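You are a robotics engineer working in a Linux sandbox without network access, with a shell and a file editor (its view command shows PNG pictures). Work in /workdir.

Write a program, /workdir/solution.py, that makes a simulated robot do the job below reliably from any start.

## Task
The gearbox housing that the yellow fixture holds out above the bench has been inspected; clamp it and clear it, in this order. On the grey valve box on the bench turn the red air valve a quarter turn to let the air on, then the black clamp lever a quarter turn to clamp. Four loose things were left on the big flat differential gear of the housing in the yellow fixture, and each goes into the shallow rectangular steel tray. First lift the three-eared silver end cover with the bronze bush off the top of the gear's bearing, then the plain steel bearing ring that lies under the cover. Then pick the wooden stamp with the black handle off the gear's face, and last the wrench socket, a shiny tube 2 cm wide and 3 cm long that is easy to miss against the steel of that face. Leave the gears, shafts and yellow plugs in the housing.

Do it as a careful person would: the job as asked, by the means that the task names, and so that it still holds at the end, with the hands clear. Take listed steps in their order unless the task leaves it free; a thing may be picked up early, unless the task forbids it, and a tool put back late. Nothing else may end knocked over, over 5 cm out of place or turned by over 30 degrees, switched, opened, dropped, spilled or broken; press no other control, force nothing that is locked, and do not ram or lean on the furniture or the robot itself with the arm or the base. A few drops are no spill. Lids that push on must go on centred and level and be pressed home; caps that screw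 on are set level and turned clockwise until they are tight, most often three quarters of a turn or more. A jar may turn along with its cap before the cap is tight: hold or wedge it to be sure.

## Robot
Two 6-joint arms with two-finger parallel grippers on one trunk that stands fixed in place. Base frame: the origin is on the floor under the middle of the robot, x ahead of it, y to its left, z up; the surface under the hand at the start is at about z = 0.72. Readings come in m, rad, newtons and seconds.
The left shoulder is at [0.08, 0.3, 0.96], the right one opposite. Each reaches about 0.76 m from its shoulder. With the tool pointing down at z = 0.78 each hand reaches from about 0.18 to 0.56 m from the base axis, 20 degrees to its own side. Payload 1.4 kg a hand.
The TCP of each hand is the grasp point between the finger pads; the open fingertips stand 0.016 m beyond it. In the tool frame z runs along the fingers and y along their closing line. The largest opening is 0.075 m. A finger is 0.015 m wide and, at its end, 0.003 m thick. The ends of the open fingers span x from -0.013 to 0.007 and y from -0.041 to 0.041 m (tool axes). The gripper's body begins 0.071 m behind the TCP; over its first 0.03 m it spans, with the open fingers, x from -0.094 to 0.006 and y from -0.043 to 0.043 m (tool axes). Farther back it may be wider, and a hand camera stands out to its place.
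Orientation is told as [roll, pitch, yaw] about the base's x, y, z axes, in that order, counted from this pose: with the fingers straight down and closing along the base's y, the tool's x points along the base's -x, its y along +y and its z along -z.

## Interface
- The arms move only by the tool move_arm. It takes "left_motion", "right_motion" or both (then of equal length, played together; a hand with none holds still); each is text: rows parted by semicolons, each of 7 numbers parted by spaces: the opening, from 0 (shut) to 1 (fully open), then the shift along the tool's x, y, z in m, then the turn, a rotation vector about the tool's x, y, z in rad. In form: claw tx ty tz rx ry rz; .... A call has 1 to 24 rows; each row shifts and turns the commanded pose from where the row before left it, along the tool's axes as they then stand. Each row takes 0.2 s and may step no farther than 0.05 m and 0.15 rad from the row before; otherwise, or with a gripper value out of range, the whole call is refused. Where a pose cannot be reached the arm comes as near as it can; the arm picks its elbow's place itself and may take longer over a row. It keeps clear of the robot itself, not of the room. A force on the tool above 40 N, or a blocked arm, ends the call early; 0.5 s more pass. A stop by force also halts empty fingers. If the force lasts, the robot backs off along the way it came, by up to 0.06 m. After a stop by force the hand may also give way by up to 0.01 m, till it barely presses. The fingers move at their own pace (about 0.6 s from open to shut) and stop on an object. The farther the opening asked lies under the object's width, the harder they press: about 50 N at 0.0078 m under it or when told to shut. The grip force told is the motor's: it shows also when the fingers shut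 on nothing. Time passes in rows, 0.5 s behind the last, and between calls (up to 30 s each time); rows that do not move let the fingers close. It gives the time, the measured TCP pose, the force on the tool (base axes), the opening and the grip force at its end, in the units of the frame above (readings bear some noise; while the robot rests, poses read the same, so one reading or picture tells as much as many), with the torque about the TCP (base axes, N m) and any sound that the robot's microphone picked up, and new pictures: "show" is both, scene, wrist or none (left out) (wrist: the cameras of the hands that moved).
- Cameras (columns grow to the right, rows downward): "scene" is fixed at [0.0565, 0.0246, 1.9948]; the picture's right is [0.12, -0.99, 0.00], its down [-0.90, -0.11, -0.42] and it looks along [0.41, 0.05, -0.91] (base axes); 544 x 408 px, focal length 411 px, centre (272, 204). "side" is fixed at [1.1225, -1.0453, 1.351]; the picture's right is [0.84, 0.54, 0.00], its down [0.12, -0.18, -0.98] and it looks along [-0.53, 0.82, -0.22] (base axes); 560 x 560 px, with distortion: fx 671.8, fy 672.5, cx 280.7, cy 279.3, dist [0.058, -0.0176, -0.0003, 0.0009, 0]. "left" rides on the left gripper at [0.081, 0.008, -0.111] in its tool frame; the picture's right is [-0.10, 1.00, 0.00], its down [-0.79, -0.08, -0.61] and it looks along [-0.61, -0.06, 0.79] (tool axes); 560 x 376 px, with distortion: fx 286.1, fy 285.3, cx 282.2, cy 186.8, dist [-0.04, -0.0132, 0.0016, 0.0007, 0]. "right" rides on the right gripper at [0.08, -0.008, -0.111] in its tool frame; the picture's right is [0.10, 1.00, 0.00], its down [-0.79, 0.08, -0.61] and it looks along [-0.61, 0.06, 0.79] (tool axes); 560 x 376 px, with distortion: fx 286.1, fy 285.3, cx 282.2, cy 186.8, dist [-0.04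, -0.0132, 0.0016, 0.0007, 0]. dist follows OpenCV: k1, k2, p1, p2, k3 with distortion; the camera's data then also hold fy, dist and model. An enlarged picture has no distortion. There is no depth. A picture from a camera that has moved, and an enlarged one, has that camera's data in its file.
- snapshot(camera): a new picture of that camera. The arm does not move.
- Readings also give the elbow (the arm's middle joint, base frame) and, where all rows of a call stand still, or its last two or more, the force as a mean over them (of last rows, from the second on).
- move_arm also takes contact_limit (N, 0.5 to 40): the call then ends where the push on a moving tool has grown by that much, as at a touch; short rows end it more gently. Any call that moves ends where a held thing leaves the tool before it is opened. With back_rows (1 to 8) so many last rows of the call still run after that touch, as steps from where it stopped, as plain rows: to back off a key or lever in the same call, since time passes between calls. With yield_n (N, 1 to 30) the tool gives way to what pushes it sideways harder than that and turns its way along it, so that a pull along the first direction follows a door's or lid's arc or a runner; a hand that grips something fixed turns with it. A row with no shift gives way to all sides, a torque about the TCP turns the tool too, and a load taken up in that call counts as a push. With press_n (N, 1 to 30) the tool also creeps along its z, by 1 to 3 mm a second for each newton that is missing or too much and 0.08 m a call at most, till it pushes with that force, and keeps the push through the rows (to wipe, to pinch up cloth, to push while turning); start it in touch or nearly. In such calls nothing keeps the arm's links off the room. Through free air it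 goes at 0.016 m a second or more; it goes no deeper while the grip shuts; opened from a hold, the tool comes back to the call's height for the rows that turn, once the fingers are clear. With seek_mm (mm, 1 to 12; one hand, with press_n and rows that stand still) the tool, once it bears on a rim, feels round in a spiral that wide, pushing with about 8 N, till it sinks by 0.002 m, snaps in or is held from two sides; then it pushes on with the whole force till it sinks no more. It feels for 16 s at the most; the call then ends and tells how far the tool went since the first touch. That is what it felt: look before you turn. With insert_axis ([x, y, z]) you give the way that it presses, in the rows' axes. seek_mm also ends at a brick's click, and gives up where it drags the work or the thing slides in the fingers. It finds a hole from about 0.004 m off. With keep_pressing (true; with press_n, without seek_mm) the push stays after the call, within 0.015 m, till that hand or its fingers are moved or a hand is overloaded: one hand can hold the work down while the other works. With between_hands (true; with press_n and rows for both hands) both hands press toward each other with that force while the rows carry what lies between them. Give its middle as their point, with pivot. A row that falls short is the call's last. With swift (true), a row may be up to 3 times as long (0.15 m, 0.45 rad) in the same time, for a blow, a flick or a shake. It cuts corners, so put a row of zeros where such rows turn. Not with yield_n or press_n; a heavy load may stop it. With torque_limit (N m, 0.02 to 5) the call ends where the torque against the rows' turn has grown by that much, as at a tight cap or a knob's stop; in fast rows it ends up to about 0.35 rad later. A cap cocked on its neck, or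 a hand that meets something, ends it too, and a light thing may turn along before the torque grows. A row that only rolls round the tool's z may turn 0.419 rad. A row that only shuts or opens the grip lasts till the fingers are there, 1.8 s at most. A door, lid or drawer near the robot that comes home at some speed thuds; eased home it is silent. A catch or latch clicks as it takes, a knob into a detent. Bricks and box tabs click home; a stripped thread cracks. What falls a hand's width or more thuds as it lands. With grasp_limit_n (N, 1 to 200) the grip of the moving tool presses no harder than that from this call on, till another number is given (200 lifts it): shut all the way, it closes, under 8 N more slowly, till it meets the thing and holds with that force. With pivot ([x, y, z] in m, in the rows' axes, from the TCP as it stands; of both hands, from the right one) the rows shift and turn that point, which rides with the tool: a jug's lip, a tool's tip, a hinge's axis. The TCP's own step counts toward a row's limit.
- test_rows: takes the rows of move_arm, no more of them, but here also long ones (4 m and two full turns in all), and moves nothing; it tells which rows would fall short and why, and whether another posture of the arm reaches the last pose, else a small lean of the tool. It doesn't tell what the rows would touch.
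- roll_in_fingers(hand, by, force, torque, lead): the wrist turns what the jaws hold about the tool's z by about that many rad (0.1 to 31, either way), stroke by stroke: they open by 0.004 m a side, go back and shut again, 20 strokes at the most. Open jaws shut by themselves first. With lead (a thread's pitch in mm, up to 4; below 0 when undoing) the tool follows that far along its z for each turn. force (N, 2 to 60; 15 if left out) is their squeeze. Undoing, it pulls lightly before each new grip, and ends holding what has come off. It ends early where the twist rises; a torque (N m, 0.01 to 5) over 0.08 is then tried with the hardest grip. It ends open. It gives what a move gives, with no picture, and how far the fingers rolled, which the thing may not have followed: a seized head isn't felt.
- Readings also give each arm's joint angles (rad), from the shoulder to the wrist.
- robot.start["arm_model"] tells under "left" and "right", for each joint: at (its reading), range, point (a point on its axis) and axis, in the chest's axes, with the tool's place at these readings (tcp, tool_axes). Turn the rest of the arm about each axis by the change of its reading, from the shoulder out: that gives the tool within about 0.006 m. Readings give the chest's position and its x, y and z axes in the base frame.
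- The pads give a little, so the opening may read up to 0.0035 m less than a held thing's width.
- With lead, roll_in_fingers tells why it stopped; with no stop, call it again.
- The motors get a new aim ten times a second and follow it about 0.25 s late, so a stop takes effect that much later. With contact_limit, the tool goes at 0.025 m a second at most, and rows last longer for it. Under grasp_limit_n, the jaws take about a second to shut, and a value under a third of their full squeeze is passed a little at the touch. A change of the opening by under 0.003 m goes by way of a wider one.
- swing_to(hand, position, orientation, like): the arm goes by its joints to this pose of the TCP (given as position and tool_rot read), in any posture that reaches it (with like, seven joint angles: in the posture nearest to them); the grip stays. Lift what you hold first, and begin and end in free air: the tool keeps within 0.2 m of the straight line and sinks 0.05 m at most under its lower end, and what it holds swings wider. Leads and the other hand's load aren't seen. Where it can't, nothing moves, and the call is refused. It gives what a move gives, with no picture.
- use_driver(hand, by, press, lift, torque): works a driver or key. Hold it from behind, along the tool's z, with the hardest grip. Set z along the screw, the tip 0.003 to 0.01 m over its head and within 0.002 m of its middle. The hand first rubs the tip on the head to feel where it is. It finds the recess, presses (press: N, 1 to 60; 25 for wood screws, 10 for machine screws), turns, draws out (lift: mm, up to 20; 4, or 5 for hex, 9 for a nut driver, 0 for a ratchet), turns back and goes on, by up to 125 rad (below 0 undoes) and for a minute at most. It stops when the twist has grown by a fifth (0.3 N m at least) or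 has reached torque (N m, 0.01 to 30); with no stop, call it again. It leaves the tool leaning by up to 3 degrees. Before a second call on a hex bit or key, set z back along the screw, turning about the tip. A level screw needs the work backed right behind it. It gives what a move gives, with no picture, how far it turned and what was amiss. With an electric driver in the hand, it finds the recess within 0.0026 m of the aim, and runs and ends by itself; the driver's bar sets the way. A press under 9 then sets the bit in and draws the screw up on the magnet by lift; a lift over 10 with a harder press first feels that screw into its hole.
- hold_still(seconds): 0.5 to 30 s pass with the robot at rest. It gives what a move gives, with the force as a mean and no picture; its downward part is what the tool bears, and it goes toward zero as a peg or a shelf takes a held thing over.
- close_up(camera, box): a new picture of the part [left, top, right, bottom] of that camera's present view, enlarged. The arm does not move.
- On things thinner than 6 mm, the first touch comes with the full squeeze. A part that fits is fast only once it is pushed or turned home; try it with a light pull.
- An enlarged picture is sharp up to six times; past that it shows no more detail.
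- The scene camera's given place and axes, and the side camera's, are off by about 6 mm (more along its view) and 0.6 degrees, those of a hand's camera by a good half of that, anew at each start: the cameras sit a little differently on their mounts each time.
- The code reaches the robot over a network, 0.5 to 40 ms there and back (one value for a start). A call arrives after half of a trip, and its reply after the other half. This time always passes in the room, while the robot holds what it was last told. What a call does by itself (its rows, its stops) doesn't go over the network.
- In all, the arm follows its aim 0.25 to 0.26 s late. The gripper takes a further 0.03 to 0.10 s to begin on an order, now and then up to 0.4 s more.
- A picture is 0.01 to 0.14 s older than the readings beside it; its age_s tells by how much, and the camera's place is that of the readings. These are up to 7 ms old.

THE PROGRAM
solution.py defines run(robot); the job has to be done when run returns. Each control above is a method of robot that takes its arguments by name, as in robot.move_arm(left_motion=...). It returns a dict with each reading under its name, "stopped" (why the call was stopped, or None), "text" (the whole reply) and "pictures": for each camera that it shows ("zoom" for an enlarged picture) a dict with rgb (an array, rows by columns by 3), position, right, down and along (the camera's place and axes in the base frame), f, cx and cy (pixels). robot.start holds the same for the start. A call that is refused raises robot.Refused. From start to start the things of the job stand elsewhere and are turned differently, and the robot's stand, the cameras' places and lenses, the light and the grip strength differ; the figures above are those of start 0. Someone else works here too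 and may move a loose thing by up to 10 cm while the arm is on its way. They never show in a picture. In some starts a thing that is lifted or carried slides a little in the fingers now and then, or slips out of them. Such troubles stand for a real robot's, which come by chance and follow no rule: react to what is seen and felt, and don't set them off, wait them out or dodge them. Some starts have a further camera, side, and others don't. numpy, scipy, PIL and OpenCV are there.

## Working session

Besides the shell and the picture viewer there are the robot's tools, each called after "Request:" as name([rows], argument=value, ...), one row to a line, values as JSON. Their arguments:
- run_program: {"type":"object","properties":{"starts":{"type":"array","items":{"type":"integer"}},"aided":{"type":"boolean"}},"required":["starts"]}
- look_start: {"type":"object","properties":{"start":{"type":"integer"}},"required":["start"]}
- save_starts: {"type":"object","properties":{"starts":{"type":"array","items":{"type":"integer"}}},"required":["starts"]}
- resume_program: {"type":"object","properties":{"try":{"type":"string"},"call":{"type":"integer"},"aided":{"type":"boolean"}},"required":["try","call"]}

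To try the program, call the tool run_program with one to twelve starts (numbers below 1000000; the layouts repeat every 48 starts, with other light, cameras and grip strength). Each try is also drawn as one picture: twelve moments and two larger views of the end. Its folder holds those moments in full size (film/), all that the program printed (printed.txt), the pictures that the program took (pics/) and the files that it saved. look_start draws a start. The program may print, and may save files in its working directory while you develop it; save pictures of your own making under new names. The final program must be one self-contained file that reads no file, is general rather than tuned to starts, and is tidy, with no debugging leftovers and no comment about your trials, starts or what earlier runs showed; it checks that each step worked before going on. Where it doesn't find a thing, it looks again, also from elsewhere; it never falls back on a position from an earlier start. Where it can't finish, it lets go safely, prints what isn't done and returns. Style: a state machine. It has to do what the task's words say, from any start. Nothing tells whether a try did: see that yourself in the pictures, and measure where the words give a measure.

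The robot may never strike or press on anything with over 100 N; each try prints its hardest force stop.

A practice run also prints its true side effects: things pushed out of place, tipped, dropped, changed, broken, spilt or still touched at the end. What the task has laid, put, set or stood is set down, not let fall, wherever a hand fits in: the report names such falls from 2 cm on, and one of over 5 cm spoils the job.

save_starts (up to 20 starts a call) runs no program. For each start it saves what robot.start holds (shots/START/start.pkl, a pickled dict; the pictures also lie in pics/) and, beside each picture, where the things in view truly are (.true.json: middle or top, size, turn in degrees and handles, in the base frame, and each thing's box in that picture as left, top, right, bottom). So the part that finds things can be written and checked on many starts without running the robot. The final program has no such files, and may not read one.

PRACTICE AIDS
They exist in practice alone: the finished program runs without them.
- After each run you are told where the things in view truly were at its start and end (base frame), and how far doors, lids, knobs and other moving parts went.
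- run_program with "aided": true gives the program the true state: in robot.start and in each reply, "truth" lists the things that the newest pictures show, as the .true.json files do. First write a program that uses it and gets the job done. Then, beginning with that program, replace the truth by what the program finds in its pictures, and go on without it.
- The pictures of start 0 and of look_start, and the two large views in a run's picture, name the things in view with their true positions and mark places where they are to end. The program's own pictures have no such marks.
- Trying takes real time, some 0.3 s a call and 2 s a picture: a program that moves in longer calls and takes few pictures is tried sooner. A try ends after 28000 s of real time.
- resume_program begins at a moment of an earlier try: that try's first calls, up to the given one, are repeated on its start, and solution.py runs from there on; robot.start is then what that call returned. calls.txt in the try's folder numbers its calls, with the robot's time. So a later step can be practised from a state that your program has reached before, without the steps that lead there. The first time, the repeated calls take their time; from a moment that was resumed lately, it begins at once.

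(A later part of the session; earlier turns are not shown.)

Request:
run_program(starts=[3008,3009,3010,3011,3012,3013,3014,3015], aided=true)

```text
start 3008: the program ran to its end; ended at 447 s after 233 calls; force stops 0; side effects: none; picture: runs/051_start3008/film.png
truly, at the start (base frame, m): red air valve middle [0.58, -0.146, 0.794], turned to 0.0 degrees (shut 0.0, open 90.0); black clamp lever middle [0.596, -0.255, 0.794], turned to 90.0 degrees (shut 0.0, open 90.0); bearing end cover middle [0.63, 0.246, 1.227], turned -90.0 degrees; steel drip tray middle [0.34, -0.202, 0.732], turned 163.0 degrees; bearing outer ring middle [0.627, 0.249, 1.209], turned -90.0 degrees; inspection stamp middle [0.558, 0.208, 1.195], turned -59.0 degrees; socket middle [0.565, 0.29, 1.175], turned -90.0 degrees; taper roller bearing middle [0.56, 0.31, 0.735], turned -90.0 degrees; taper roller bearing middle [0.56, 0.23, 0.735], turned -60.0 degrees; taper roller bearing middle [0.56, 0.15, 0.735], turned -30.0 degrees; blue parts tray middle [0.61, 0.19, 0.729], turned -90.0 degrees; plugs drawer middle [0.386, -0.07, 0.597], slid to 0.0 (shut 0.0, open 0.36); taper roller bearing middle [0.56, 0.07, 0.735], turned 0.0 degrees; bolts drawer middle [0.386, -0.57, 0.597], slid to 0.0 (shut 0.0, open 0.36); differential gear middle [0.627, 0.249, 1.111], turned -39.0 degrees; gauge plunger middle [0.64, -0.63, 0.801], slid to -0.0 (shut 0.0, open 0.037)
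truly, at the end (base frame, m): red air valve middle [0.596, -0.13, 0.794], turned to 90.0 degrees (shut 0.0, open 90.0); black clamp lever middle [0.58, -0.271, 0.794], turned to -0.0 degrees (shut 0.0, open 90.0); bearing end cover middle [0.34, -0.244, 0.734], turned -130.0 degrees; steel drip tray middle [0.34, -0.202, 0.732], turned 163.0 degrees; bearing outer ring middle [0.324, -0.149, 0.732], turned -101.0 degrees; inspection stamp middle [0.395, -0.167, 0.758], turned -111.0 degrees; socket middle [0.284, -0.221, 0.734], turned -158.0 degrees; differential gear middle [0.627, 0.249, 1.111], turned -39.0 degrees; taper roller bearing middle [0.56, 0.23, 0.735], turned -60.0 degrees; taper roller bearing middle [0.56, 0.31, 0.735], turned -90.0 degrees; taper roller bearing middle [0.56, 0.15, 0.735], turned -30.0 degrees; short-pinion output shaft middle [0.682, 0.135, 1.082], turned -22.0 degrees; blue parts tray middle [0.61, 0.19, 0.729], turned -90.0 degrees; taper roller bearing middle [0.56, 0.07, 0.735], turned 0.0 degrees; bronze bush middle [0.34, -0.244, 0.745], slid to 0.0 (shut 0.0, open 0.011); gearbox housing middle [0.706, 0.218, 1.061], turned -39.0 degrees
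truly, parts that move: red air valve turns from 0 (shut) to 90 (open) degrees: 0 at the start, 0 to 90 on the way, 90 at the end; black clamp lever turns from 0 (shut) to 90 (open) degrees: 90 at the start, -0 to 90 on the way, -0 at the end; plugs drawer slides from 0 (shut) to 360 (open) mm: 0 at the start, 0 to 0 on the way, 0 at the end; bolts drawer slides from 0 (shut) to 360 (open) mm: 0 at the start, 0 to 0 on the way, 0 at the end; gauge plunger slides from 0 (shut) to 37 (open) mm: -0 at the start, -0 to -0 on the way, -0 at the end; gauge lifting lever turns from 0 (shut) to 60 (open) degrees: -0 at the start, -0 to -0 on the way, -0 at the end; bronze bush slides from 0 (shut) to 11 (open) mm: 0 at the start, 0 to 0 on the way, 0 at the end; yellow clamp jaw slides from -3 (shut) to 40 (open) mm: 0.7 at the start, 0.7 to 0.7 on the way, 0.7 at the end
All done.
[446.7] END real 717

start 3009: the program ran to its end; ended at 636 s after 308 calls; force stops 0; side effects: end cover was dragged, not carried; picture: runs/051_start3009/film.png
truly, at the start (base frame, m): red air valve middle [0.63, -0.146, 0.794], turned to 0.0 degrees (shut 0.0, open 90.0); black clamp lever middle [0.646, -0.255, 0.794], turned to 90.0 degrees (shut 0.0, open 90.0); bearing end cover middle [0.68, 0.246, 1.227], turned -90.0 degrees; steel drip tray middle [0.382, -0.171, 0.732], turned -75.0 degrees; bearing outer ring middle [0.677, 0.249, 1.209], turned -90.0 degrees; inspection stamp middle [0.608, 0.208, 1.195], turned -59.0 degrees; socket middle [0.615, 0.29, 1.175], turned -90.0 degrees; taper roller bearing middle [0.61, 0.31, 0.735], turned -90.0 degrees; taper roller bearing middle [0.61, 0.23, 0.735], turned -60.0 degrees; taper roller bearing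 middle [0.61, 0.15, 0.735], turned -30.0 degrees; blue parts tray middle [0.66, 0.19, 0.729], turned -90.0 degrees; taper roller bearing middle [0.61, 0.07, 0.735], turned 0.0 degrees; differential gear middle [0.677, 0.249, 1.111], turned -39.0 degrees; plugs drawer middle [0.436, -0.07, 0.597], slid to 0.0 (shut 0.0, open 0.36); bolts drawer middle [0.436, -0.57, 0.597], slid to 0.0 (shut 0.0, open 0.36); short-pinion output shaft middle [0.732, 0.135, 1.082], turned -22.0 degrees
truly, at the end (base frame, m): red air valve middle [0.646, -0.13, 0.794], turned to 90.0 degrees (shut 0.0, open 90.0); black clamp lever middle [0.63, -0.271, 0.794], turned to -0.0 degrees (shut 0.0, open 90.0); bearing end cover middle [0.737, 0.231, 1.198], turned 8.0 degrees; steel drip tray middle [0.382, -0.171, 0.732], turned -75.0 degrees; bearing outer ring middle [0.677, 0.248, 1.209], turned -89.0 degrees; inspection stamp middle [-0.177, 0.122, 0.059], turned -157.0 degrees; socket middle [0.615, 0.29, 1.175], turned -90.0 degrees; differential gear middle [0.677, 0.249, 1.111], turned -39.0 degrees; bronze bush middle [0.744, 0.227, 1.204], slid to 0.0 (shut 0.0, open 0.011); short-pinion output shaft middle [0.732, 0.135, 1.082], turned -22.0 degrees; wide-gear output shaft middle [0.808, 0.261, 1.079], turned -5.0 degrees; gearbox housing middle [0.756, 0.218, 1.061], turned -39.0 degrees; yellow dust plug middle [0.793, 0.053, 1.151], turned -66.0 degrees; input shaft middle [0.836, 0.173, 1.125], turned 12.0 degrees; bolts drawer middle [0.436, -0.57, 0.597], slid to 0.0 (shut 0.0, open 0.36)
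truly, parts that move: red air valve turns from 0 (shut) to 90 (open) degrees: 0 at the start, 0 to 90 on the way, 90 at the end; black clamp lever turns from 0 (shut) to 90 (open) degrees: 90 at the start, -0 to 90 on the way, -0 at the end; plugs drawer slides from 0 (shut) to 360 (open) mm: 0 at the start, 0 to 0 on the way, 0 at the end; bolts drawer slides from 0 (shut) to 360 (open) mm: 0 at the start, 0 to 0 on the way, 0 at the end; gauge plunger slides from 0 (shut) to 37 (open) mm: -0 at the start, -0 to -0 on the way, -0 at the end; gauge lifting lever turns from 0 (shut) to 60 (open) degrees: -0 at the start, -0 to -0 on the way, -0 at the end; bronze bush slides from 0 (shut) to 11 (open) mm: 0 at the start, 0 to 0 on the way, 0 at the end; yellow clamp jaw slides from -3 (shut) to 40 (open) mm: 0.7 at the start, 0.7 to 0.7 on the way, 0.7 at the end
Setback: the fingers did not get the end cover.
Setback: the fingers did not get the end cover.
Setback: the left arm stopped in row 2 (left hand): the arm was blocked (hand on something outside); the commanded pose is now the measured one.
Setback: the left arm stopped in row 5 (left hand): the held thing left the tool; the commanded pose is now the measured one.
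Setback: the stamp is not where it was.
Setback: the stamp is not where it was.
Setback: the stamp is not where it was.
Setback: the stamp is not where it was.
Setback: the stamp is not where it was.
Setback: the stamp is not where it was.
Setback: the stamp is not where it was.
Setback: the stamp is not where it was.
Not done: the end cover, the bearing ring, the stamp, the socket.
[636.0] END real 1100

start 3010: the program ran to its end; ended at 446 s after 237 calls; force stops 0; side effects: none; picture: runs/051_start3010/film.png
truly, at the start (base frame, m): red air valve middle [0.58, -0.096, 0.794], turned to 0.0 degrees (shut 0.0, open 90.0); black clamp lever middle [0.596, -0.205, 0.794], turned to 90.0 degrees (shut 0.0, open 90.0); bearing end cover middle [0.63, 0.296, 1.227], turned -90.0 degrees; steel drip tray middle [0.376, -0.155, 0.732], turned -155.0 degrees; bearing outer ring middle [0.627, 0.299, 1.209], turned -90.0 degrees; inspection stamp middle [0.558, 0.258, 1.195], turned -59.0 degrees; socket middle [0.565, 0.34, 1.175], turned -90.0 degrees; taper roller bearing middle [0.56, 0.28, 0.735], turned -60.0 degrees; taper roller bearing middle [0.56, 0.36, 0.735], turned -90.0 degrees; taper roller bearing middle [0.56, 0.2, 0.735], turned -30.0 degrees; taper roller bearing middle [0.56, 0.12, 0.735], turned 0.0 degrees; blue parts tray middle [0.61, 0.24, 0.729], turned -90.0 degrees; bolts drawer middle [0.386, -0.52, 0.597], slid to 0.0 (shut 0.0, open 0.36); gauge power key middle [0.628, -0.58, 0.855], slid to -0.0 (shut 0.0, open 0.002); gauge plunger middle [0.64, -0.58, 0.801], slid to -0.0 (shut 0.0, open 0.037); differential gear middle [0.627, 0.299, 1.111], turned -39.0 degrees
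truly, at the end (base frame, m): red air valve middle [0.596, -0.08, 0.794], turned to 90.0 degrees (shut 0.0, open 90.0); black clamp lever middle [0.58, -0.221, 0.794], turned to -0.0 degrees (shut 0.0, open 90.0); bearing end cover middle [0.409, -0.184, 0.734], turned -144.0 degrees; steel drip tray middle [0.376, -0.155, 0.732], turned -155.0 degrees; bearing outer ring middle [0.328, -0.122, 0.732], turned 179.0 degrees; inspection stamp middle [0.391, -0.087, 0.758], turned -108.0 degrees; socket middle [0.369, -0.234, 0.738], turned -129.0 degrees; differential gear middle [0.627, 0.299, 1.111], turned -39.0 degrees; taper roller bearing middle [0.56, 0.28, 0.735], turned -60.0 degrees; taper roller bearing middle [0.56, 0.36, 0.735], turned -90.0 degrees; taper roller bearing middle [0.56, 0.2, 0.735], turned -30.0 degrees; short-pinion output shaft middle [0.682, 0.185, 1.082], turned -22.0 degrees; blue parts tray middle [0.61, 0.24, 0.729], turned -90.0 degrees; taper roller bearing middle [0.56, 0.12, 0.735], turned 0.0 degrees; gearbox housing middle [0.706, 0.268, 1.061], turned -39.0 degrees; wide-gear output shaft middle [0.758, 0.311, 1.079], turned -5.0 degrees
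truly, parts that move: red air valve turns from 0 (shut) to 90 (open) degrees: 0 at the start, 0 to 90 on the way, 90 at the end; black clamp lever turns from 0 (shut) to 90 (open) degrees: 90 at the start, -0 to 90 on the way, -0 at the end; bolts drawer slides from 0 (shut) to 360 (open) mm: 0 at the start, 0 to 0 on the way, 0 at the end; gauge power key slides from 0 (shut) to 2 (open) mm: -0 at the start, -0 to -0 on the way, -0 at the end; gauge plunger slides from 0 (shut) to 37 (open) mm: -0 at the start, -0 to -0 on the way, -0 at the end; plugs drawer slides from 0 (shut) to 360 (open) mm: 0 at the start, 0 to 0 on the way, 0 at the end; gauge lifting lever turns from 0 (shut) to 60 (open) degrees: -0 at the start, -0 to -0 on the way, -0 at the end; bronze bush slides from 0 (shut) to 11 (open) mm: 0 at the start, 0 to 0 on the way, 0 at the end
All done.
[446.1] END real 775

start 3011: the program ran to its end; ended at 492 s after 264 calls; force stops 0; side effects: none; picture: runs/051_start3011/film.png
truly, at the start (base frame, m): red air valve middle [0.58, -0.046, 0.794], turned to 0.0 degrees (shut 0.0, open 90.0); black clamp lever middle [0.596, -0.155, 0.794], turned to 90.0 degrees (shut 0.0, open 90.0); bearing end cover middle [0.63, 0.346, 1.227], turned -90.0 degrees; steel drip tray middle [0.406, -0.059, 0.732], turned 4.0 degrees; bearing outer ring middle [0.627, 0.349, 1.209], turned -90.0 degrees; inspection stamp middle [0.558, 0.308, 1.195], turned -59.0 degrees; socket middle [0.565, 0.39, 1.175], turned -90.0 degrees; taper roller bearing middle [0.56, 0.33, 0.735], turned -60.0 degrees; taper roller bearing middle [0.56, 0.25, 0.735], turned -30.0 degrees; taper roller bearing middle [0.56, 0.41, 0.735], turned -90.0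 degrees; gauge power key middle [0.628, -0.53, 0.855], slid to -0.0 (shut 0.0, open 0.002); taper roller bearing middle [0.56, 0.17, 0.735], turned 0.0 degrees; bolts drawer middle [0.386, -0.47, 0.597], slid to 0.0 (shut 0.0, open 0.36); gauge plunger middle [0.64, -0.53, 0.801], slid to -0.0 (shut 0.0, open 0.037); blue parts tray middle [0.61, 0.29, 0.729], turned -90.0 degrees; gauge lifting lever middle [0.645, -0.574, 0.858], turned to -0.0 degrees (shut 0.0, open 60.0)
truly, at the end (base frame, m): red air valve middle [0.596, -0.03, 0.794], turned to 90.0 degrees (shut 0.0, open 90.0); black clamp lever middle [0.58, -0.171, 0.794], turned to -0.0 degrees (shut 0.0, open 90.0); bearing end cover middle [0.401, -0.096, 0.734], turned -127.0 degrees; steel drip tray middle [0.405, -0.062, 0.732], turned 4.0 degrees; bearing outer ring middle [0.373, -0.008, 0.732], turned -120.0 degrees; inspection stamp middle [0.439, -0.004, 0.758], turned -78.0 degrees; socket middle [0.359, -0.15, 0.738], turned -141.0 degrees; differential gear middle [0.627, 0.349, 1.111], turned -39.0 degrees; taper roller bearing middle [0.56, 0.33, 0.735], turned -60.0 degrees; short-pinion output shaft middle [0.682, 0.235, 1.082], turned -22.0 degrees; taper roller bearing middle [0.56, 0.25, 0.735], turned -30.0 degrees; taper roller bearing middle [0.56, 0.41, 0.735], turned -90.0 degrees; taper roller bearing middle [0.56, 0.17, 0.735], turned 0.0 degrees; blue parts tray middle [0.61, 0.29, 0.729], turned -90.0 degrees; gauge power key middle [0.628, -0.53, 0.855], slid to -0.0 (shut 0.0, open 0.002); gearbox housing middle [0.706, 0.318, 1.061], turned -39.0 degrees
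truly, parts that move: red air valve turns from 0 (shut) to 90 (open) degrees: 0 at the start, 0 to 90 on the way, 90 at the end; black clamp lever turns from 0 (shut) to 90 (open) degrees: 90 at the start, -0 to 90 on the way, -0 at the end; gauge power key slides from 0 (shut) to 2 (open) mm: -0 at the start, -0 to -0 on the way, -0 at the end; bolts drawer slides from 0 (shut) to 360 (open) mm: 0 at the start, 0 to 0 on the way, 0 at the end; gauge plunger slides from 0 (shut) to 37 (open) mm: -0 at the start, -0 to -0 on the way, -0 at the end; gauge lifting lever turns from 0 (shut) to 60 (open) degrees: -0 at the start, -0 to -0 on the way, -0 at the end; plugs drawer slides from 0 (shut) to 360 (open) mm: 0 at the start, 0 to 0 on the way, 0 at the end; bronze bush slides from 0 (shut) to 11 (open) mm: 0 at the start, 0 to 0 on the way, 0 at the end
All done.
[492.3] END real 880

start 3012: the program ran to its end; ended at 460 s after 237 calls; force stops 0; side effects: none; picture: runs/051_start3012/film.png
truly, at the start (base frame, m): red air valve middle [0.53, -0.146, 0.794], turned to 0.0 degrees (shut 0.0, open 90.0); black clamp lever middle [0.546, -0.255, 0.794], turned to 90.0 degrees (shut 0.0, open 90.0); bearing end cover middle [0.58, 0.246, 1.227], turned -90.0 degrees; steel drip tray middle [0.293, -0.127, 0.732], turned 11.0 degrees; bearing outer ring middle [0.577, 0.249, 1.209], turned -90.0 degrees; inspection stamp middle [0.508, 0.208, 1.195], turned -59.0 degrees; socket middle [0.515, 0.29, 1.175], turned -90.0 degrees; taper roller bearing middle [0.51, 0.31, 0.735], turned -90.0 degrees; taper roller bearing middle [0.51, 0.23, 0.735], turned -60.0 degrees; taper roller bearing middle [0.51, 0.15, 0.735], turned -30.0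 degrees; blue parts tray middle [0.56, 0.19, 0.729], turned -90.0 degrees; taper roller bearing middle [0.51, 0.07, 0.735], turned 0.0 degrees; differential gear middle [0.577, 0.249, 1.111], turned -39.0 degrees; plugs drawer middle [0.336, -0.07, 0.597], slid to 0.0 (shut 0.0, open 0.36); gauge plunger middle [0.59, -0.63, 0.801], slid to -0.0 (shut 0.0, open 0.037); short-pinion output shaft middle [0.632, 0.135, 1.082], turned -22.0 degrees
truly, at the end (base frame, m): red air valve middle [0.546, -0.13, 0.794], turned to 90.0 degrees (shut 0.0, open 90.0); black clamp lever middle [0.53, -0.271, 0.794], turned to -0.0 degrees (shut 0.0, open 90.0); bearing end cover middle [0.32, -0.159, 0.734], turned -149.0 degrees; steel drip tray middle [0.293, -0.127, 0.732], turned 11.0 degrees; bearing outer ring middle [0.253, -0.085, 0.732], turned 146.0 degrees; inspection stamp middle [0.327, -0.064, 0.758], turned -107.0 degrees; socket middle [0.27, -0.209, 0.738], turned -161.0 degrees; differential gear middle [0.577, 0.249, 1.111], turned -39.0 degrees; taper roller bearing middle [0.51, 0.31, 0.735], turned -90.0 degrees; taper roller bearing middle [0.51, 0.23, 0.735], turned -60.0 degrees; taper roller bearing middle [0.51, 0.15, 0.735], turned -30.0 degrees; short-pinion output shaft middle [0.632, 0.135, 1.082], turned -22.0 degrees; blue parts tray middle [0.56, 0.19, 0.729], turned -90.0 degrees; gauge lifting lever middle [0.595, -0.674, 0.858], turned to -0.0 degrees (shut 0.0, open 60.0); taper roller bearing middle [0.51, 0.07, 0.735], turned 0.0 degrees; gauge plunger middle [0.59, -0.63, 0.801], slid to -0.0 (shut 0.0, open 0.037)
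truly, parts that move: red air valve turns from 0 (shut) to 90 (open) degrees: 0 at the start, 0 to 90 on the way, 90 at the end; black clamp lever turns from 0 (shut) to 90 (open) degrees: 90 at the start, -0 to 90 on the way, -0 at the end; plugs drawer slides from 0 (shut) to 360 (open) mm: 0 at the start, 0 to 0 on the way, 0 at the end; gauge plunger slides from 0 (shut) to 37 (open) mm: -0 at the start, -0 to -0 on the way, -0 at the end; bronze bush slides from 0 (shut) to 11 (open) mm: 0 at the start, 0 to 0 on the way, 0 at the end; bolts drawer slides from 0 (shut) to 360 (open) mm: 0 at the start, 0 to 0 on the way, 0 at the end; yellow clamp jaw slides from -3 (shut) to 40 (open) mm: 0.7 at the start, 0.7 to 0.7 on the way, 0.7 at the end; gauge lifting lever turns from 0 (shut) to 60 (open) degrees: -0 at the start, -0 to -0 on the way, -0 at the end
All done.
[460.1] END real 792

start 3013: the program ran to its end; ended at 477 s after 258 calls; force stops 0; side effects: none; picture: runs/051_start3013/film.png
truly, at the start (base frame, m): red air valve middle [0.53, -0.146, 0.794], turned to 0.0 degrees (shut 0.0, open 90.0); black clamp lever middle [0.546, -0.255, 0.794], turned to 90.0 degrees (shut 0.0, open 90.0); bearing end cover middle [0.58, 0.246, 1.227], turned -90.0 degrees; steel drip tray middle [0.305, -0.003, 0.732], turned -72.0 degrees; bearing outer ring middle [0.577, 0.249, 1.209], turned -90.0 degrees; inspection stamp middle [0.508, 0.208, 1.195], turned -59.0 degrees; socket middle [0.515, 0.29, 1.175], turned -90.0 degrees; taper roller bearing middle [0.51, 0.31, 0.735], turned -90.0 degrees; taper roller bearing middle [0.51, 0.23, 0.735], turned -60.0 degrees; taper roller bearing middle [0.51, 0.15, 0.735],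 turned -30.0 degrees; blue parts tray middle [0.56, 0.19, 0.729], turned -90.0 degrees; taper roller bearing middle [0.51, 0.07, 0.735], turned 0.0 degrees; differential gear middle [0.577, 0.249, 1.111], turned -39.0 degrees; gauge plunger middle [0.59, -0.63, 0.801], slid to -0.0 (shut 0.0, open 0.037); short-pinion output shaft middle [0.632, 0.135, 1.082], turned -22.0 degrees; wide-gear output shaft middle [0.708, 0.261, 1.079], turned -5.0 degrees
truly, at the end (base frame, m): red air valve middle [0.546, -0.13, 0.794], turned to 90.0 degrees (shut 0.0, open 90.0); black clamp lever middle [0.53, -0.271, 0.794], turned to -0.0 degrees (shut 0.0, open 90.0); bearing end cover middle [0.339, -0.005, 0.734], turned -135.0 degrees; steel drip tray middle [0.305, -0.004, 0.732], turned -71.0 degrees; bearing outer ring middle [0.248, 0.016, 0.732], turned 155.0 degrees; inspection stamp middle [0.265, -0.053, 0.758], turned -134.0 degrees; socket middle [0.354, 0.07, 0.738], turned -127.0 degrees; differential gear middle [0.577, 0.249, 1.111], turned -39.0 degrees; taper roller bearing middle [0.51, 0.31, 0.735], turned -90.0 degrees; taper roller bearing middle [0.51, 0.23, 0.735], turned -60.0 degrees; taper roller bearing middle [0.51, 0.15, 0.735], turned -30.0 degrees; short-pinion output shaft middle [0.632, 0.135, 1.082], turned -22.0 degrees; blue parts tray middle [0.56, 0.19, 0.729], turned -90.0 degrees; bronze bush middle [0.339, -0.005, 0.745], slid to 0.0 (shut 0.0, open 0.011); taper roller bearing middle [0.51, 0.07, 0.735], turned 0.0 degrees; gauge lifting lever middle [0.595, -0.674, 0.858], turned to -0.0 degrees (shut 0.0, open 60.0)
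truly, parts that move: red air valve turns from 0 (shut) to 90 (open) degrees: 0 at the start, 0 to 90 on the way, 90 at the end; black clamp lever turns from 0 (shut) to 90 (open) degrees: 90 at the start, -0 to 90 on the way, -0 at the end; gauge plunger slides from 0 (shut) to 37 (open) mm: -0 at the start, -0 to -0 on the way, -0 at the end; bronze bush slides from 0 (shut) to 11 (open) mm: 0 at the start, 0 to 0 on the way, 0 at the end; plugs drawer slides from 0 (shut) to 360 (open) mm: 0 at the start, 0 to 0 on the way, 0 at the end; yellow clamp jaw slides from -3 (shut) to 40 (open) mm: 0.7 at the start, 0.7 to 0.7 on the way, 0.7 at the end; bolts drawer slides from 0 (shut) to 360 (open) mm: 0 at the start, 0 to 0 on the way, 0 at the end; gauge lifting lever turns from 0 (shut) to 60 (open) degrees: -0 at the start, -0 to -0 on the way, -0 at the end
All done.
[477.3] END real 812

start 3014: the program ran to its end; ended at 469 s after 252 calls; force stops 0; side effects: none; picture: runs/051_start3014/film.png
truly, at the start (base frame, m): red air valve middle [0.58, -0.146, 0.794], turned to 0.0 degrees (shut 0.0, open 90.0); black clamp lever middle [0.596, -0.255, 0.794], turned to 90.0 degrees (shut 0.0, open 90.0); bearing end cover middle [0.63, 0.246, 1.227], turned -90.0 degrees; steel drip tray middle [0.363, -0.103, 0.732], turned 25.0 degrees; bearing outer ring middle [0.627, 0.249, 1.209], turned -90.0 degrees; inspection stamp middle [0.558, 0.208, 1.195], turned -59.0 degrees; socket middle [0.565, 0.29, 1.175], turned -90.0 degrees; taper roller bearing middle [0.56, 0.31, 0.735], turned -90.0 degrees; taper roller bearing middle [0.56, 0.23, 0.735], turned -60.0 degrees; taper roller bearing middle [0.56, 0.15, 0.735], turned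 -30.0 degrees; blue parts tray middle [0.61, 0.19, 0.729], turned -90.0 degrees; plugs drawer middle [0.386, -0.07, 0.597], slid to 0.0 (shut 0.0, open 0.36); taper roller bearing middle [0.56, 0.07, 0.735], turned 0.0 degrees; differential gear middle [0.627, 0.249, 1.111], turned -39.0 degrees; gauge plunger middle [0.64, -0.63, 0.801], slid to -0.0 (shut 0.0, open 0.037)
truly, at the end (base frame, m): red air valve middle [0.596, -0.13, 0.794], turned to 90.0 degrees (shut 0.0, open 90.0); black clamp lever middle [0.58, -0.271, 0.794], turned to -0.0 degrees (shut 0.0, open 90.0); bearing end cover middle [0.393, -0.14, 0.734], turned -141.0 degrees; steel drip tray middle [0.363, -0.103, 0.732], turned 24.0 degrees; bearing outer ring middle [0.315, -0.067, 0.732], turned -122.0 degrees; inspection stamp middle [0.374, -0.033, 0.758], turned -103.0 degrees; socket middle [0.342, -0.19, 0.738], turned -113.0 degrees; differential gear middle [0.627, 0.249, 1.111], turned -39.0 degrees; taper roller bearing middle [0.56, 0.31, 0.735], turned -90.0 degrees; taper roller bearing middle [0.56, 0.23, 0.735], turned -60.0 degrees; taper roller bearing middle [0.56, 0.15, 0.735], turned -30.0 degrees; short-pinion output shaft middle [0.682, 0.135, 1.082], turned -22.0 degrees; blue parts tray middle [0.61, 0.19, 0.729], turned -90.0 degrees; taper roller bearing middle [0.56, 0.07, 0.735], turned 0.0 degrees; gearbox housing middle [0.706, 0.218, 1.061], turned -39.0 degrees; wide-gear output shaft middle [0.758, 0.261, 1.079], turned -5.0 degrees
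truly, parts that move: red air valve turns from 0 (shut) to 90 (open) degrees: 0 at the start, 0 to 90 on the way, 90 at the end; black clamp lever turns from 0 (shut) to 90 (open) degrees: 90 at the start, -0 to 90 on the way, -0 at the end; plugs drawer slides from 0 (shut) to 360 (open) mm: 0 at the start, 0 to 0 on the way, 0 at the end; gauge plunger slides from 0 (shut) to 37 (open) mm: -0 at the start, -0 to -0 on the way, -0 at the end; gauge lifting lever turns from 0 (shut) to 60 (open) degrees: -0 at the start, -0 to -0 on the way, -0 at the end; bronze bush slides from 0 (shut) to 11 (open) mm: 0 at the start, 0 to 0 on the way, 0 at the end; bolts drawer slides from 0 (shut) to 360 (open) mm: 0 at the start, 0 to 0 on the way, 0 at the end; yellow clamp jaw slides from -3 (shut) to 40 (open) mm: 0.7 at the start, 0.7 to 0.7 on the way, 0.7 at the end
All done.
[469.0] END real 805

start 3015: the program ran to its end; ended at 500 s after 267 calls; force stops 0; side effects: none; picture: runs/051_start3015/film.png
truly, at the start (base frame, m): red air valve middle [0.53, -0.146, 0.794], turned to 0.0 degrees (shut 0.0, open 90.0); black clamp lever middle [0.546, -0.255, 0.794], turned to 90.0 degrees (shut 0.0, open 90.0); bearing end cover middle [0.58, 0.246, 1.227], turned -90.0 degrees; steel drip tray middle [0.364, -0.158, 0.732], turned -87.0 degrees; bearing outer ring middle [0.577, 0.249, 1.209], turned -90.0 degrees; inspection stamp middle [0.508, 0.208, 1.195], turned -59.0 degrees; socket middle [0.515, 0.29, 1.175], turned -90.0 degrees; taper roller bearing middle [0.51, 0.31, 0.735], turned -90.0 degrees; taper roller bearing middle [0.51, 0.23, 0.735], turned -60.0 degrees; taper roller bearing middle [0.51, 0.15, 0.735],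 turned -30.0 degrees; blue parts tray middle [0.56, 0.19, 0.729], turned -90.0 degrees; taper roller bearing middle [0.51, 0.07, 0.735], turned 0.0 degrees; differential gear middle [0.577, 0.249, 1.111], turned -39.0 degrees; plugs drawer middle [0.336, -0.07, 0.597], slid to 0.0 (shut 0.0, open 0.36); gauge power key middle [0.578, -0.63, 0.855], slid to -0.0 (shut 0.0, open 0.002); gauge plunger middle [0.59, -0.63, 0.801], slid to -0.0 (shut 0.0, open 0.037)
truly, at the end (base frame, m): red air valve middle [0.546, -0.13, 0.794], turned to 90.0 degrees (shut 0.0, open 90.0); black clamp lever middle [0.53, -0.271, 0.794], turned to -0.0 degrees (shut 0.0, open 90.0); bearing end cover middle [0.401, -0.168, 0.734], turned -141.0 degrees; steel drip tray middle [0.364, -0.158, 0.732], turned -87.0 degrees; bearing outer ring middle [0.306, -0.128, 0.732], turned -149.0 degrees; inspection stamp middle [0.31, -0.193, 0.758], turned -119.0 degrees; socket middle [0.4, -0.089, 0.738], turned -147.0 degrees; differential gear middle [0.577, 0.249, 1.111], turned -39.0 degrees; taper roller bearing middle [0.51, 0.31, 0.735], turned -90.0 degrees; taper roller bearing middle [0.51, 0.23, 0.735], turned -60.0 degrees; taper roller bearing middle [0.51, 0.15, 0.735], turned -30.0 degrees; gauge power key middle [0.578, -0.63, 0.855], slid to -0.0 (shut 0.0, open 0.002); short-pinion output shaft middle [0.632, 0.135, 1.082], turned -22.0 degrees; blue parts tray middle [0.56, 0.19, 0.729], turned -90.0 degrees; taper roller bearing middle [0.51, 0.07, 0.735], turned 0.0 degrees; gauge lifting lever middle [0.595, -0.674, 0.858], turned to -0.0 degrees (shut 0.0, open 60.0)
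truly, parts that move: red air valve turns from 0 (shut) to 90 (open) degrees: 0 at the start, 0 to 90 on the way, 90 at the end; black clamp lever turns from 0 (shut) to 90 (open) degrees: 90 at the start, -0 to 90 on the way, -0 at the end; plugs drawer slides from 0 (shut) to 360 (open) mm: 0 at the start, 0 to 0 on the way, 0 at the end; gauge power key slides from 0 (shut) to 2 (open) mm: -0 at the start, -0 to -0 on the way, -0 at the end; gauge plunger slides from 0 (shut) to 37 (open) mm: -0 at the start, -0 to -0 on the way, -0 at the end; gauge lifting lever turns from 0 (shut) to 60 (open) degrees: -0 at the start, -0 to -0 on the way, -0 at the end; bronze bush slides from 0 (shut) to 11 (open) mm: 0 at the start, 0 to 0 on the way, 0 at the end; bolts drawer slides from 0 (shut) to 360 (open) mm: 0 at the start, 0 to 0 on the way, 0 at the end
Setback: the left arm stopped in row 24 (left hand): the held thing left the tool; the commanded pose is now the measured one.
All done.
[500.3] END real 848
```

```bash
cd /workdir; awk '/STATE view_gear/{f=1} f' runs/051_start3009/log.txt | cut -c1-200 | head -110
```

```text
[100.2] STATE view_gear end cover real 129
[107.3]   move [ 440.6  268.6 1270. ] dip 30 miss [ 3.6  1.6 -1.6] lag [ 1.  -1.1 -4.3] w 44.9 elbow 0.735
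[107.3]   seek bearing end cover [15] at [ 673.2  246.3 1217. ] yaw -60 moved [0.8 0.3 0. ] e 0.55 t 0.40
[107.3]   seek inspection stamp [16] at [ 600.8  209.2 1161. ] yaw -60 moved [-69.  -39.4   0. ] e 0.52 t 0.76
[107.3]   seek inspection stamp [17] at [ 600.8  209.2 1161. ] yaw -60 moved [ 0. -0.  0.] e 0.53 t 0.75
[107.3]   register gear 18 e 0.33 off [-19.6  -3.4  27.7] [-0.2 -6.4 -0.5] change [-19.6  -3.4  27.7] [-0.2 -6.4 -0.5] q [ 0.1 -1.8 -1.2 -3.4  0.3  0.5] [-16.9  -3.4  -1.8]
[114.9]   move [ 569.4  255.7 1270.7] dip 12 miss [ 4.3  2.4 -0.4] lag [ 5.3  1.7 -4.9] w 44.9 elbow 0.873
[114.9]   register gear 19 e 0.42 off [-22.   -0.8  29.6] [ 0.9 -5.7  1.4] change [-1.4  2.8 -6.2] [1.1 0.7 1.9] q [ 0.1 -1.5 -0.9 -3.3 -0.9 -1.3] [-19.7   1.8  -2.8]
[114.9] STATE choose_grip end cover real 155
[114.9]   plan_grip end cover slide 0 [ 665.9  247.7 1243.6] heading -11 dip 4 merit 12.5 room 11.8 gap 0.1 q [0.05, 0.68, 0.59, 0.47, 1.44, 0.01]
[114.9] STATE approach end cover real 168
[122.0]   move [ 587.4  263.2 1268.6] dip 4 miss [-6.3 -0.3  8. ] lag [-0.6  1.4  3.5] w 44.9 elbow 1.07
[123.2]   move [ 611.9  258.4 1265.6] dip 4 miss [ 3.6 -4.  -5. ] lag [ 2.7 -2.7 -1.5] w 44.9 elbow 0.935
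[123.2]   register gear 20 e 0.31 off [-27.8   1.3  29.8] [ 1.  -5.1  2.5] change [-3.2  2.3 -2.2] [-0.   0.5  0.3] q [-0.1 -1.5 -0.7 -2.9 -1.  -1.6] [-22.6   2.4  -2.2]
[123.2]   seek bearing end cover [21] at [ 674.5  245.5 1217. ] yaw -60 moved [ 1.3 -0.7  0. ] e 0.21 t 0.62
[127.7]   move [ 632.5  254.3 1257.2] dip 4 miss [ 1.5 -0.4  3.5] lag [ 4.6 -3.   1.8] w 44.9 elbow 0.803
[127.7]   register gear 22 e 0.39 off [-28.2   1.2  28.4] [ 0.4 -5.3  1.9] change [-1.1 -0.2 -2. ] [-0.6 -0.2 -0.5] q [-0.  -1.3 -0.6 -3.4 -0.4 -1.2] [-25.6   1.1  -3.6]
[127.7]   seek bearing end cover [23] at [ 671.7  246.6 1217. ] yaw -60 moved [-1.5  0.4  0. ] e 0.29 t 0.27
[127.7]   plan_grip end cover slide 0 [ 662.9  247.9 1243.6] heading -9 dip 4 merit 4.2 room 11.4 gap -1.1 q [0.06, 0.71, 0.53, 0.49, 1.48, 0.01]
[127.7] STATE close_in end cover real 187
[131.8]   move [ 646.4  250.6 1254. ] dip 3 miss [ 0.4  0.2 -6.6] lag [ 4.6 -2.8 -4.8] w 44.9 elbow 0.71
[133.8]   aim [ 646.4  250.6 1254. ] from [ 0.4  0.2 -6.6] to [ 0.7 -0.1  1.1] dip 3.3 F [-2.7  0.4 -1.9]
[135.1]   move [ 664.2  247.7 1249. ] dip 3 miss [-2.5 -0.5 13.5] lag [ 0.6 -3.   5.6] w 44.9 elbow 0.506
[138.9]   aim [ 662.9  247.9 1243.6] from [-3.8 -0.3  8.2] to [  2.2  -0.2 -26.3] dip -0.4 F [2.8 0.1 4.7]
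[138.9] TROUBLE the fingers did not get the end cover
[138.9] STATE recover end cover real 198
[143.1]   move [ 581.7  260.6 1314.9] dip -0 miss [-4.6  0.6  1.9] lag [-4.6  0.6  2. ] w 44.9 elbow 0.834
[143.1] STATE view_gear end cover real 202
[144.9]   move [ 440.6  268.6 1270. ] dip 26 miss [ 0.4 -2.8 -0.1] lag [-4.3 -2.1  1.8] w 44.9 elbow 0.801
[144.9]   seek bearing end cover [24] at [ 673.3  246.3 1217. ] yaw -60 moved [ 0.1 -0.   0. ] e 0.54 t 0.39
[144.9]   seek inspection stamp [25] at [ 600.8  209.1 1161. ] yaw -60 moved [ 0. -0.  0.] e 0.52 t 0.74
[144.9]   register gear 26 e 0.33 off [-19.5   0.3  27.1] [ 0.4 -6.4  0.8] change [ 4.5 -0.7  6.7] [ 0.  -1.1 -0.5] q [-0.1 -0.9 -0.5 -5.1 -0.5 -0.7] [-27.8   0.8   1.2]
[149.6]   move [ 569.4  255.7 1270.7] dip 12 miss [ 8.1 -1.4 -7.5] lag [ 3.8 -3.4 -5.9] w 44.9 elbow 0.768
[149.6]   register gear 27 e 0.42 off [-23.7   1.1  28.7] [ 0.7 -6.   1.3] change [ 0.   0.4 -3.4] [0.3 0.4 0.6] q [-0.  -0.8 -0.3 -4.9 -0.7 -1.3] [-28.4   2.2   0.6]
[149.6] STATE choose_grip end cover real 216
[149.6]   plan_grip end cover slide 0 [ 663.   248.3 1243.6] heading -11 dip 4 merit 2.0 room 11.4 gap 0.2 q [0.05, 0.71, 0.53, 0.51, 1.44, 0.01]
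[149.6] STATE approach end cover real 219
[155.6]   move [ 584.5  263.8 1268.6] dip 4 miss [-6.1  3.9 10.3] lag [-1.8  0.4  4.6] w 44.9 elbow 1.049
[156.7]   move [ 609.   259.  1265.6] dip 4 miss [ 4.1  0.  -7.3] lag [ 1.9  0.4 -2.8] w 44.9 elbow 0.908
[156.7]   register gear 28 e 0.40 off [-28.9  -0.2  29.2] [ 1.1 -5.3  2. ] change [-2.  -1.6 -1.4] [ 0.5  0.7 -0.3] q [ 0.1 -0.8 -0.3 -4.2 -1.  -1.1] [-28.9   3.    1.7]
[156.7]   seek bearing end cover [29] at [ 675.8  246.1 1217. ] yaw -60 moved [ 2.5 -0.1  0. ] e 0.28 t 0.64
[160.8]   move [ 629.6  254.9 1257.2] dip 4 miss [ 1.5 -1.2  3.5] lag [ 3.7 -0.8  0.6] w 44.9 elbow 0.813
[160.8]   register gear 30 e 0.40 off [-27.7   0.4  29. ] [ 0.4 -5.4  2.1] change [ 0.6  0.7 -0.5] [-0.8 -0.1  0.1] q [ 0.  -0.8 -0.3 -4.4 -0.3 -1.2] [-29.4   1.    1.3]
[160.8]   seek bearing end cover [31] at [ 671.9  246.7 1217. ] yaw -60 moved [-1.4  0.4  0. ] e 0.33 t 0.32
[160.8]   plan_grip end cover slide 0 [ 663.   248.3 1243.6] heading -11 dip 4 merit 1.5 room 11.4 gap 0.2 q [0.04, 0.71, 0.52, 0.5, 1.43, 0.01]
[160.8] STATE close_in end cover real 230
[164.9]   move [ 646.6  251.5 1254. ] dip 3 miss [-1.1 -1.5 -4. ] lag [ 2.2 -2.  -3.4] w 44.9 elbow 0.717
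[165.9]   aim [ 646.6  251.5 1254. ] from [-1.1 -1.5 -4. ] to [-0.6 -0.6 -1.3] dip 2.5 F [-0.9  0.2  0.2]
[167.4]   move [ 664.3  248.  1249. ] dip 3 miss [-0.  -1.4  4. ] lag [ 1.8 -3.9 -0.7] w 44.9 elbow 0.503
[171.2]   aim [ 663.   248.3 1243.6] from [-1.3 -1.1 -1.4] to [ 8.5 -2.9 -7.4] dip 4.1 F [-5.1  1.5 -0.8]
[171.2] TROUBLE the fingers did not get the end cover
[171.2] STATE recover end cover real 241
[175.2]   move [ 576.   266.5 1296. ] dip 4 miss [-5.7  0.3  4.4] lag [-5.5  0.3  4.4] w 44.9 elbow 0.85
[175.2] STATE view_gear end cover real 244
[177.1]   move [ 440.6  268.6 1270. ] dip 26 miss [ 1.4 -1.3 -4.4] lag [-4.3 -0.9  0. ] w 44.9 elbow 0.815
[177.1]   seek bearing end cover [32] at [ 673.1  246.2 1217. ] yaw -60 moved [-0.2 -0.1  0. ] e 0.54 t 0.40
[177.1]   seek inspection stamp [33] at [ 600.7  209.  1161. ] yaw -61 moved [-0.2 -0.1  0. ] e 0.52 t 0.75
[177.1]   register gear 34 e 0.32 off [-20.8  -0.3  27.1] [ 0.4 -6.5  0.4] change [ 1.1 -0.4  4.3] [ 0.1 -1.1 -0.9] q [-0.1 -0.7 -0.4 -5.4 -0.4 -0.3] [-30.7   0.9   1.4]
[182.6]   move [ 569.2  255.6 1270.7] dip 12 miss [ 5.9 -1.2 -2.9] lag [ 1.8 -2.1 -2.9] w 44.9 elbow 0.771
[182.6]   register gear 35 e 0.40 off [-23.9   1.3  28.9] [ 0.7 -5.9  1.3] change [ 1.1  1.2 -2.9] [0.3 0.7 0.9] q [-0.1 -0.5 -0.3 -5.  -0.8 -1.3] [-30.2   2.6   2.8]
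[182.6] STATE choose_grip end cover real 261
[182.6]   plan_grip end cover slide 0 [ 662.6  246.  1243.6] heading 1 dip 4 merit -0.1 room 12.3 gap -1.2 q [0.13, 0.7, 0.54, 0.5, 1.72, 0.03]
[182.6] STATE approach end cover real 270
[188.9]   move [ 582.6  244.9 1268.6] dip 4 miss [-3.9  0.4  8. ] lag [-1.9 -1.6  5.1] w 44.9 elbow 1.063
[190.0]   move [ 607.6  245.3 1265.6] dip 4 miss [ 4.1  1.9 -7.6] lag [ 1.8  0.2 -2.5] w 44.9 elbow 0.908
[190.0]   register gear 36 e 0.43 off [-30.2  -0.6  28.9] [ 1.7 -5.6 -0.8] change [-3.1 -2.  -1.7] [ 0.8  0.2 -1. ] q [ 0.3 -0.6 -0.  -5.  -1.2 -0.1] [-32.8   6.1   2.2]
[190.0]   seek bearing end cover [37] at [ 674.8  245.9 1217. ] yaw -60 moved [ 1.8 -0.3  0. ] e 0.35 t 0.53
[194.3]   move [ 634.3  244.3 1256.7] dip 2 miss [1.6 0.8 2.5] lag [ 3.2  1.  -0.1] w 44.9 elbow 0.813
[194.3]   register gear 38 e 0.41 off [-30.7  -0.6  28.2] [ 1.  -5.3 -0.6] change [-0.6  0.1 -0.8] [-0.6  0.3  0.5] q [ 0.3 -0.6 -0.  -4.8 -0.7 -0.5] [-33.3   4.5   2.9]
[194.3]   seek bearing end cover [39] at [ 671.5  246.2 1217. ] yaw -60 moved [-1.6 -0.   0. ] e 0.27 t 0.24
[194.3]   plan_grip end cover slide 0 [ 668.3  246.  1243.1] heading 3 dip 2 merit -5.5 room 10.6 gap -5.9 q [0.13, 0.73, 0.53, 0.44, 1.77, 0.02]
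[194.3] STATE close_in end cover real 286
[198.3]   move [ 651.5  245.1 1253.5] dip 1 miss [ 2.6 -0.5 -5.4] lag [ 5.6  0.3 -5.8] w 44.9 elbow 0.714
[202.1]   aim [ 651.5  245.1 1253.5] from [ 2.6 -0.5 -5.4] to [ 3.5  1.2 -0.7] dip 1.6 F [-2.8 -1.   0.3]
[203.4]   move [ 669.5  246.  1248.5] dip 1 miss [4.  1.  8.8] lag [ 7.7  2.  -6.4] w 44.9 elbow 0.515
[204.8]   move [ 669.5  246.  1248.5] dip 1 miss [  4.5   0.6 -25.4] lag [ 10.5   2.9 -31.6] w 44.9 elbow 0.508
[206.2]   move [ 669.5  246.  1248.5] dip 1 miss [  3.5   0.3 -25.2] lag [ 11.2   3.1 -53.3] w 44.9 elbow 0.531
[207.6]   STOP stopped in row 2 (left hand): the arm was blocked (hand on something outside); the commanded pose is now the measured one
[207.6] TROUBLE the left arm stopped in row 2 (left hand): the arm was blocked (hand on something outside); the commanded pose is now the measured one
[207.6] STATE recover end cover real 301
[210.8]   move [ 585.6  241.6 1323. ] dip -5 miss [-7.1 -0.3 12.8] lag [-6.4 -0.5 12.7] w 44.9 elbow 0.883
[210.8] STATE view_gear end cover real 303
[212.8]   move [ 440.6  268.6 1270. ] dip 26 miss [ 3.3  2.5 -9.8] lag [-3.3  1.9  3. ] w 44.9 elbow 0.749
[212.8]   seek bearing end cover [40] at [ 673.2  246.3 1217. ] yaw -60 moved [0.2 0.1 0. ] e 0.54 t 0.40
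[212.8]   seek inspection stamp [41] at [ 600.8  209.2 1161. ] yaw -61 moved [0.2 0.1 0. ] e 0.54 t 0.75
[212.8]   register gear 42 e 0.34 off [-20.6   0.1  27. ] [ 1.2 -6.5  0.7] change [3.4 0.2 4.1] [ 0.2 -1.1  0.1] q [ 0.4 -0.4  0.1 -6.2 -0.8 -0.6] [-34.    6.2   3.8]
[217.5]   move [ 568.7  255.7 1269.7] dip 8 miss [ 8.2 -0.6 -2.3] lag [5.1 1.2 0.5] w 44.9 elbow 0.988
[217.5]   register gear 43 e 0.40 off [-25.2  -0.9  29.4] [ 1.2 -6.2  1.1] change [ 1.6 -0.8 -2.1] [0.  0.3 0.5] q [ 0.5 -0.3  0.2 -6.2 -0.8 -1. ] [-33.2   5.7   4. ]
[217.5] STATE choose_grip end cover real 320
[217.5]   plan_grip end cover slide 0 [ 662.5  245.  1243.1] heading 7 dip 2 merit -3.7 room 9.7 gap -4.5 q [0.16, 0.69, 0.59, 0.43, 1.87, 0.03]
[217.5] STATE approach end cover real 329
[223.2]   move [ 583.1  235.5 1268.1] dip 2 miss [ 0.9 -2.8 -3.6] lag [ 5.5 -1.5 -3.1] w 44.9 elbow 1.098
[224.3]   move [ 607.9  238.4 1265.1] dip 2 miss [-1.5  2.7  4.4] lag [4.1 1.1 1.3] w 44.9 elbow 0.939
[224.3]   register gear 44 e 0.49 off [-30.5  -2.   29. ] [ 1.7 -5.8 -1.1] change [-2.6 -0.3 -0.4] [ 0.4  0.  -0.2] q [ 0.6 -0.4  0.3 -6.2 -1.  -0.8] [-35.4   7.8   3.9]
[224.3]   seek bearing end cover [45] at [ 670.7  246.2 1217. ] yaw -60 moved [-2.5 -0.   0. ] e 0.32 t 0.45
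[228.2]   move [ 628.8  240.9 1256.7] dip 2 miss [ 1.   0.1 -1.1] lag [4.6 1.3 0.9] w 44.9 elbow 0.798
[228.2]   register gear 46 e 0.43 off [-30.4  -1.7  27.9] [ 1.4 -5.4 -1.3] change [ 0.   0.5 -1.4] [-0.3  0.5 -0.2] q [ 0.6 -0.4  0.3 -5.6 -0.7 -0.5] [-34.8   7.1   4.5]
[228.2]   seek bearing end cover [47] at [ 672.   245.5 1217. ] yaw -60 moved [-1.2 -0.8  0. ] e 0.32 t 0.28
[228.2]   plan_grip end cover slide 0 [ 662.5  245.  1243.1] heading 7 dip 2 merit -4.7 room 9.7 gap -4.5 q [0.16, 0.71, 0.57, 0.43, 1.87, 0.02]
[228.2] STATE close_in end cover real 346
[231.9]   move [ 645.8  243.  1253.5] dip 1 miss [ 1.3 -0.6 -1.2] lag [ 6.1  0.6 -0.5] w 44.9 elbow 0.728
[231.9]   aim [ 645.8  243.  1253.5] from [ 1.3 -0.6 -1.2] to [ 1.3 -0.6 -1.2] dip 1.1 F [-2.  -0.8  1.3]
[233.2]   move [ 663.7  245.1 1248.5] dip 1 miss [  2.4   3.7 -10.8] lag [  7.7   4.5 -11.1] w 44.9 elbow 0.574
[237.1]   aim [ 662.5  245.  1243.1] from [  1.3   3.6 -16.2] to [2.2 3.6 2. ] dip 2.8 F [-5.7 -1.1 -4. ]
[238.4]   jaws 0.0 0.0271 F [-0.4 -0.2  2.5]
[238.4] STATE lift end cover real 359
[240.3]   STOP stopped in row 5 (left hand): the held thing left the tool; the commanded pose is now the measured one
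[240.3] TROUBLE the left arm stopped in row 5 (left hand): the held thing left the tool; the commanded pose is now the measured one
[240.3] STATE recover end cover real 363
[241.5]   jaws 0.0 0.0 F [ 5.5 -0.3  3.5]
```

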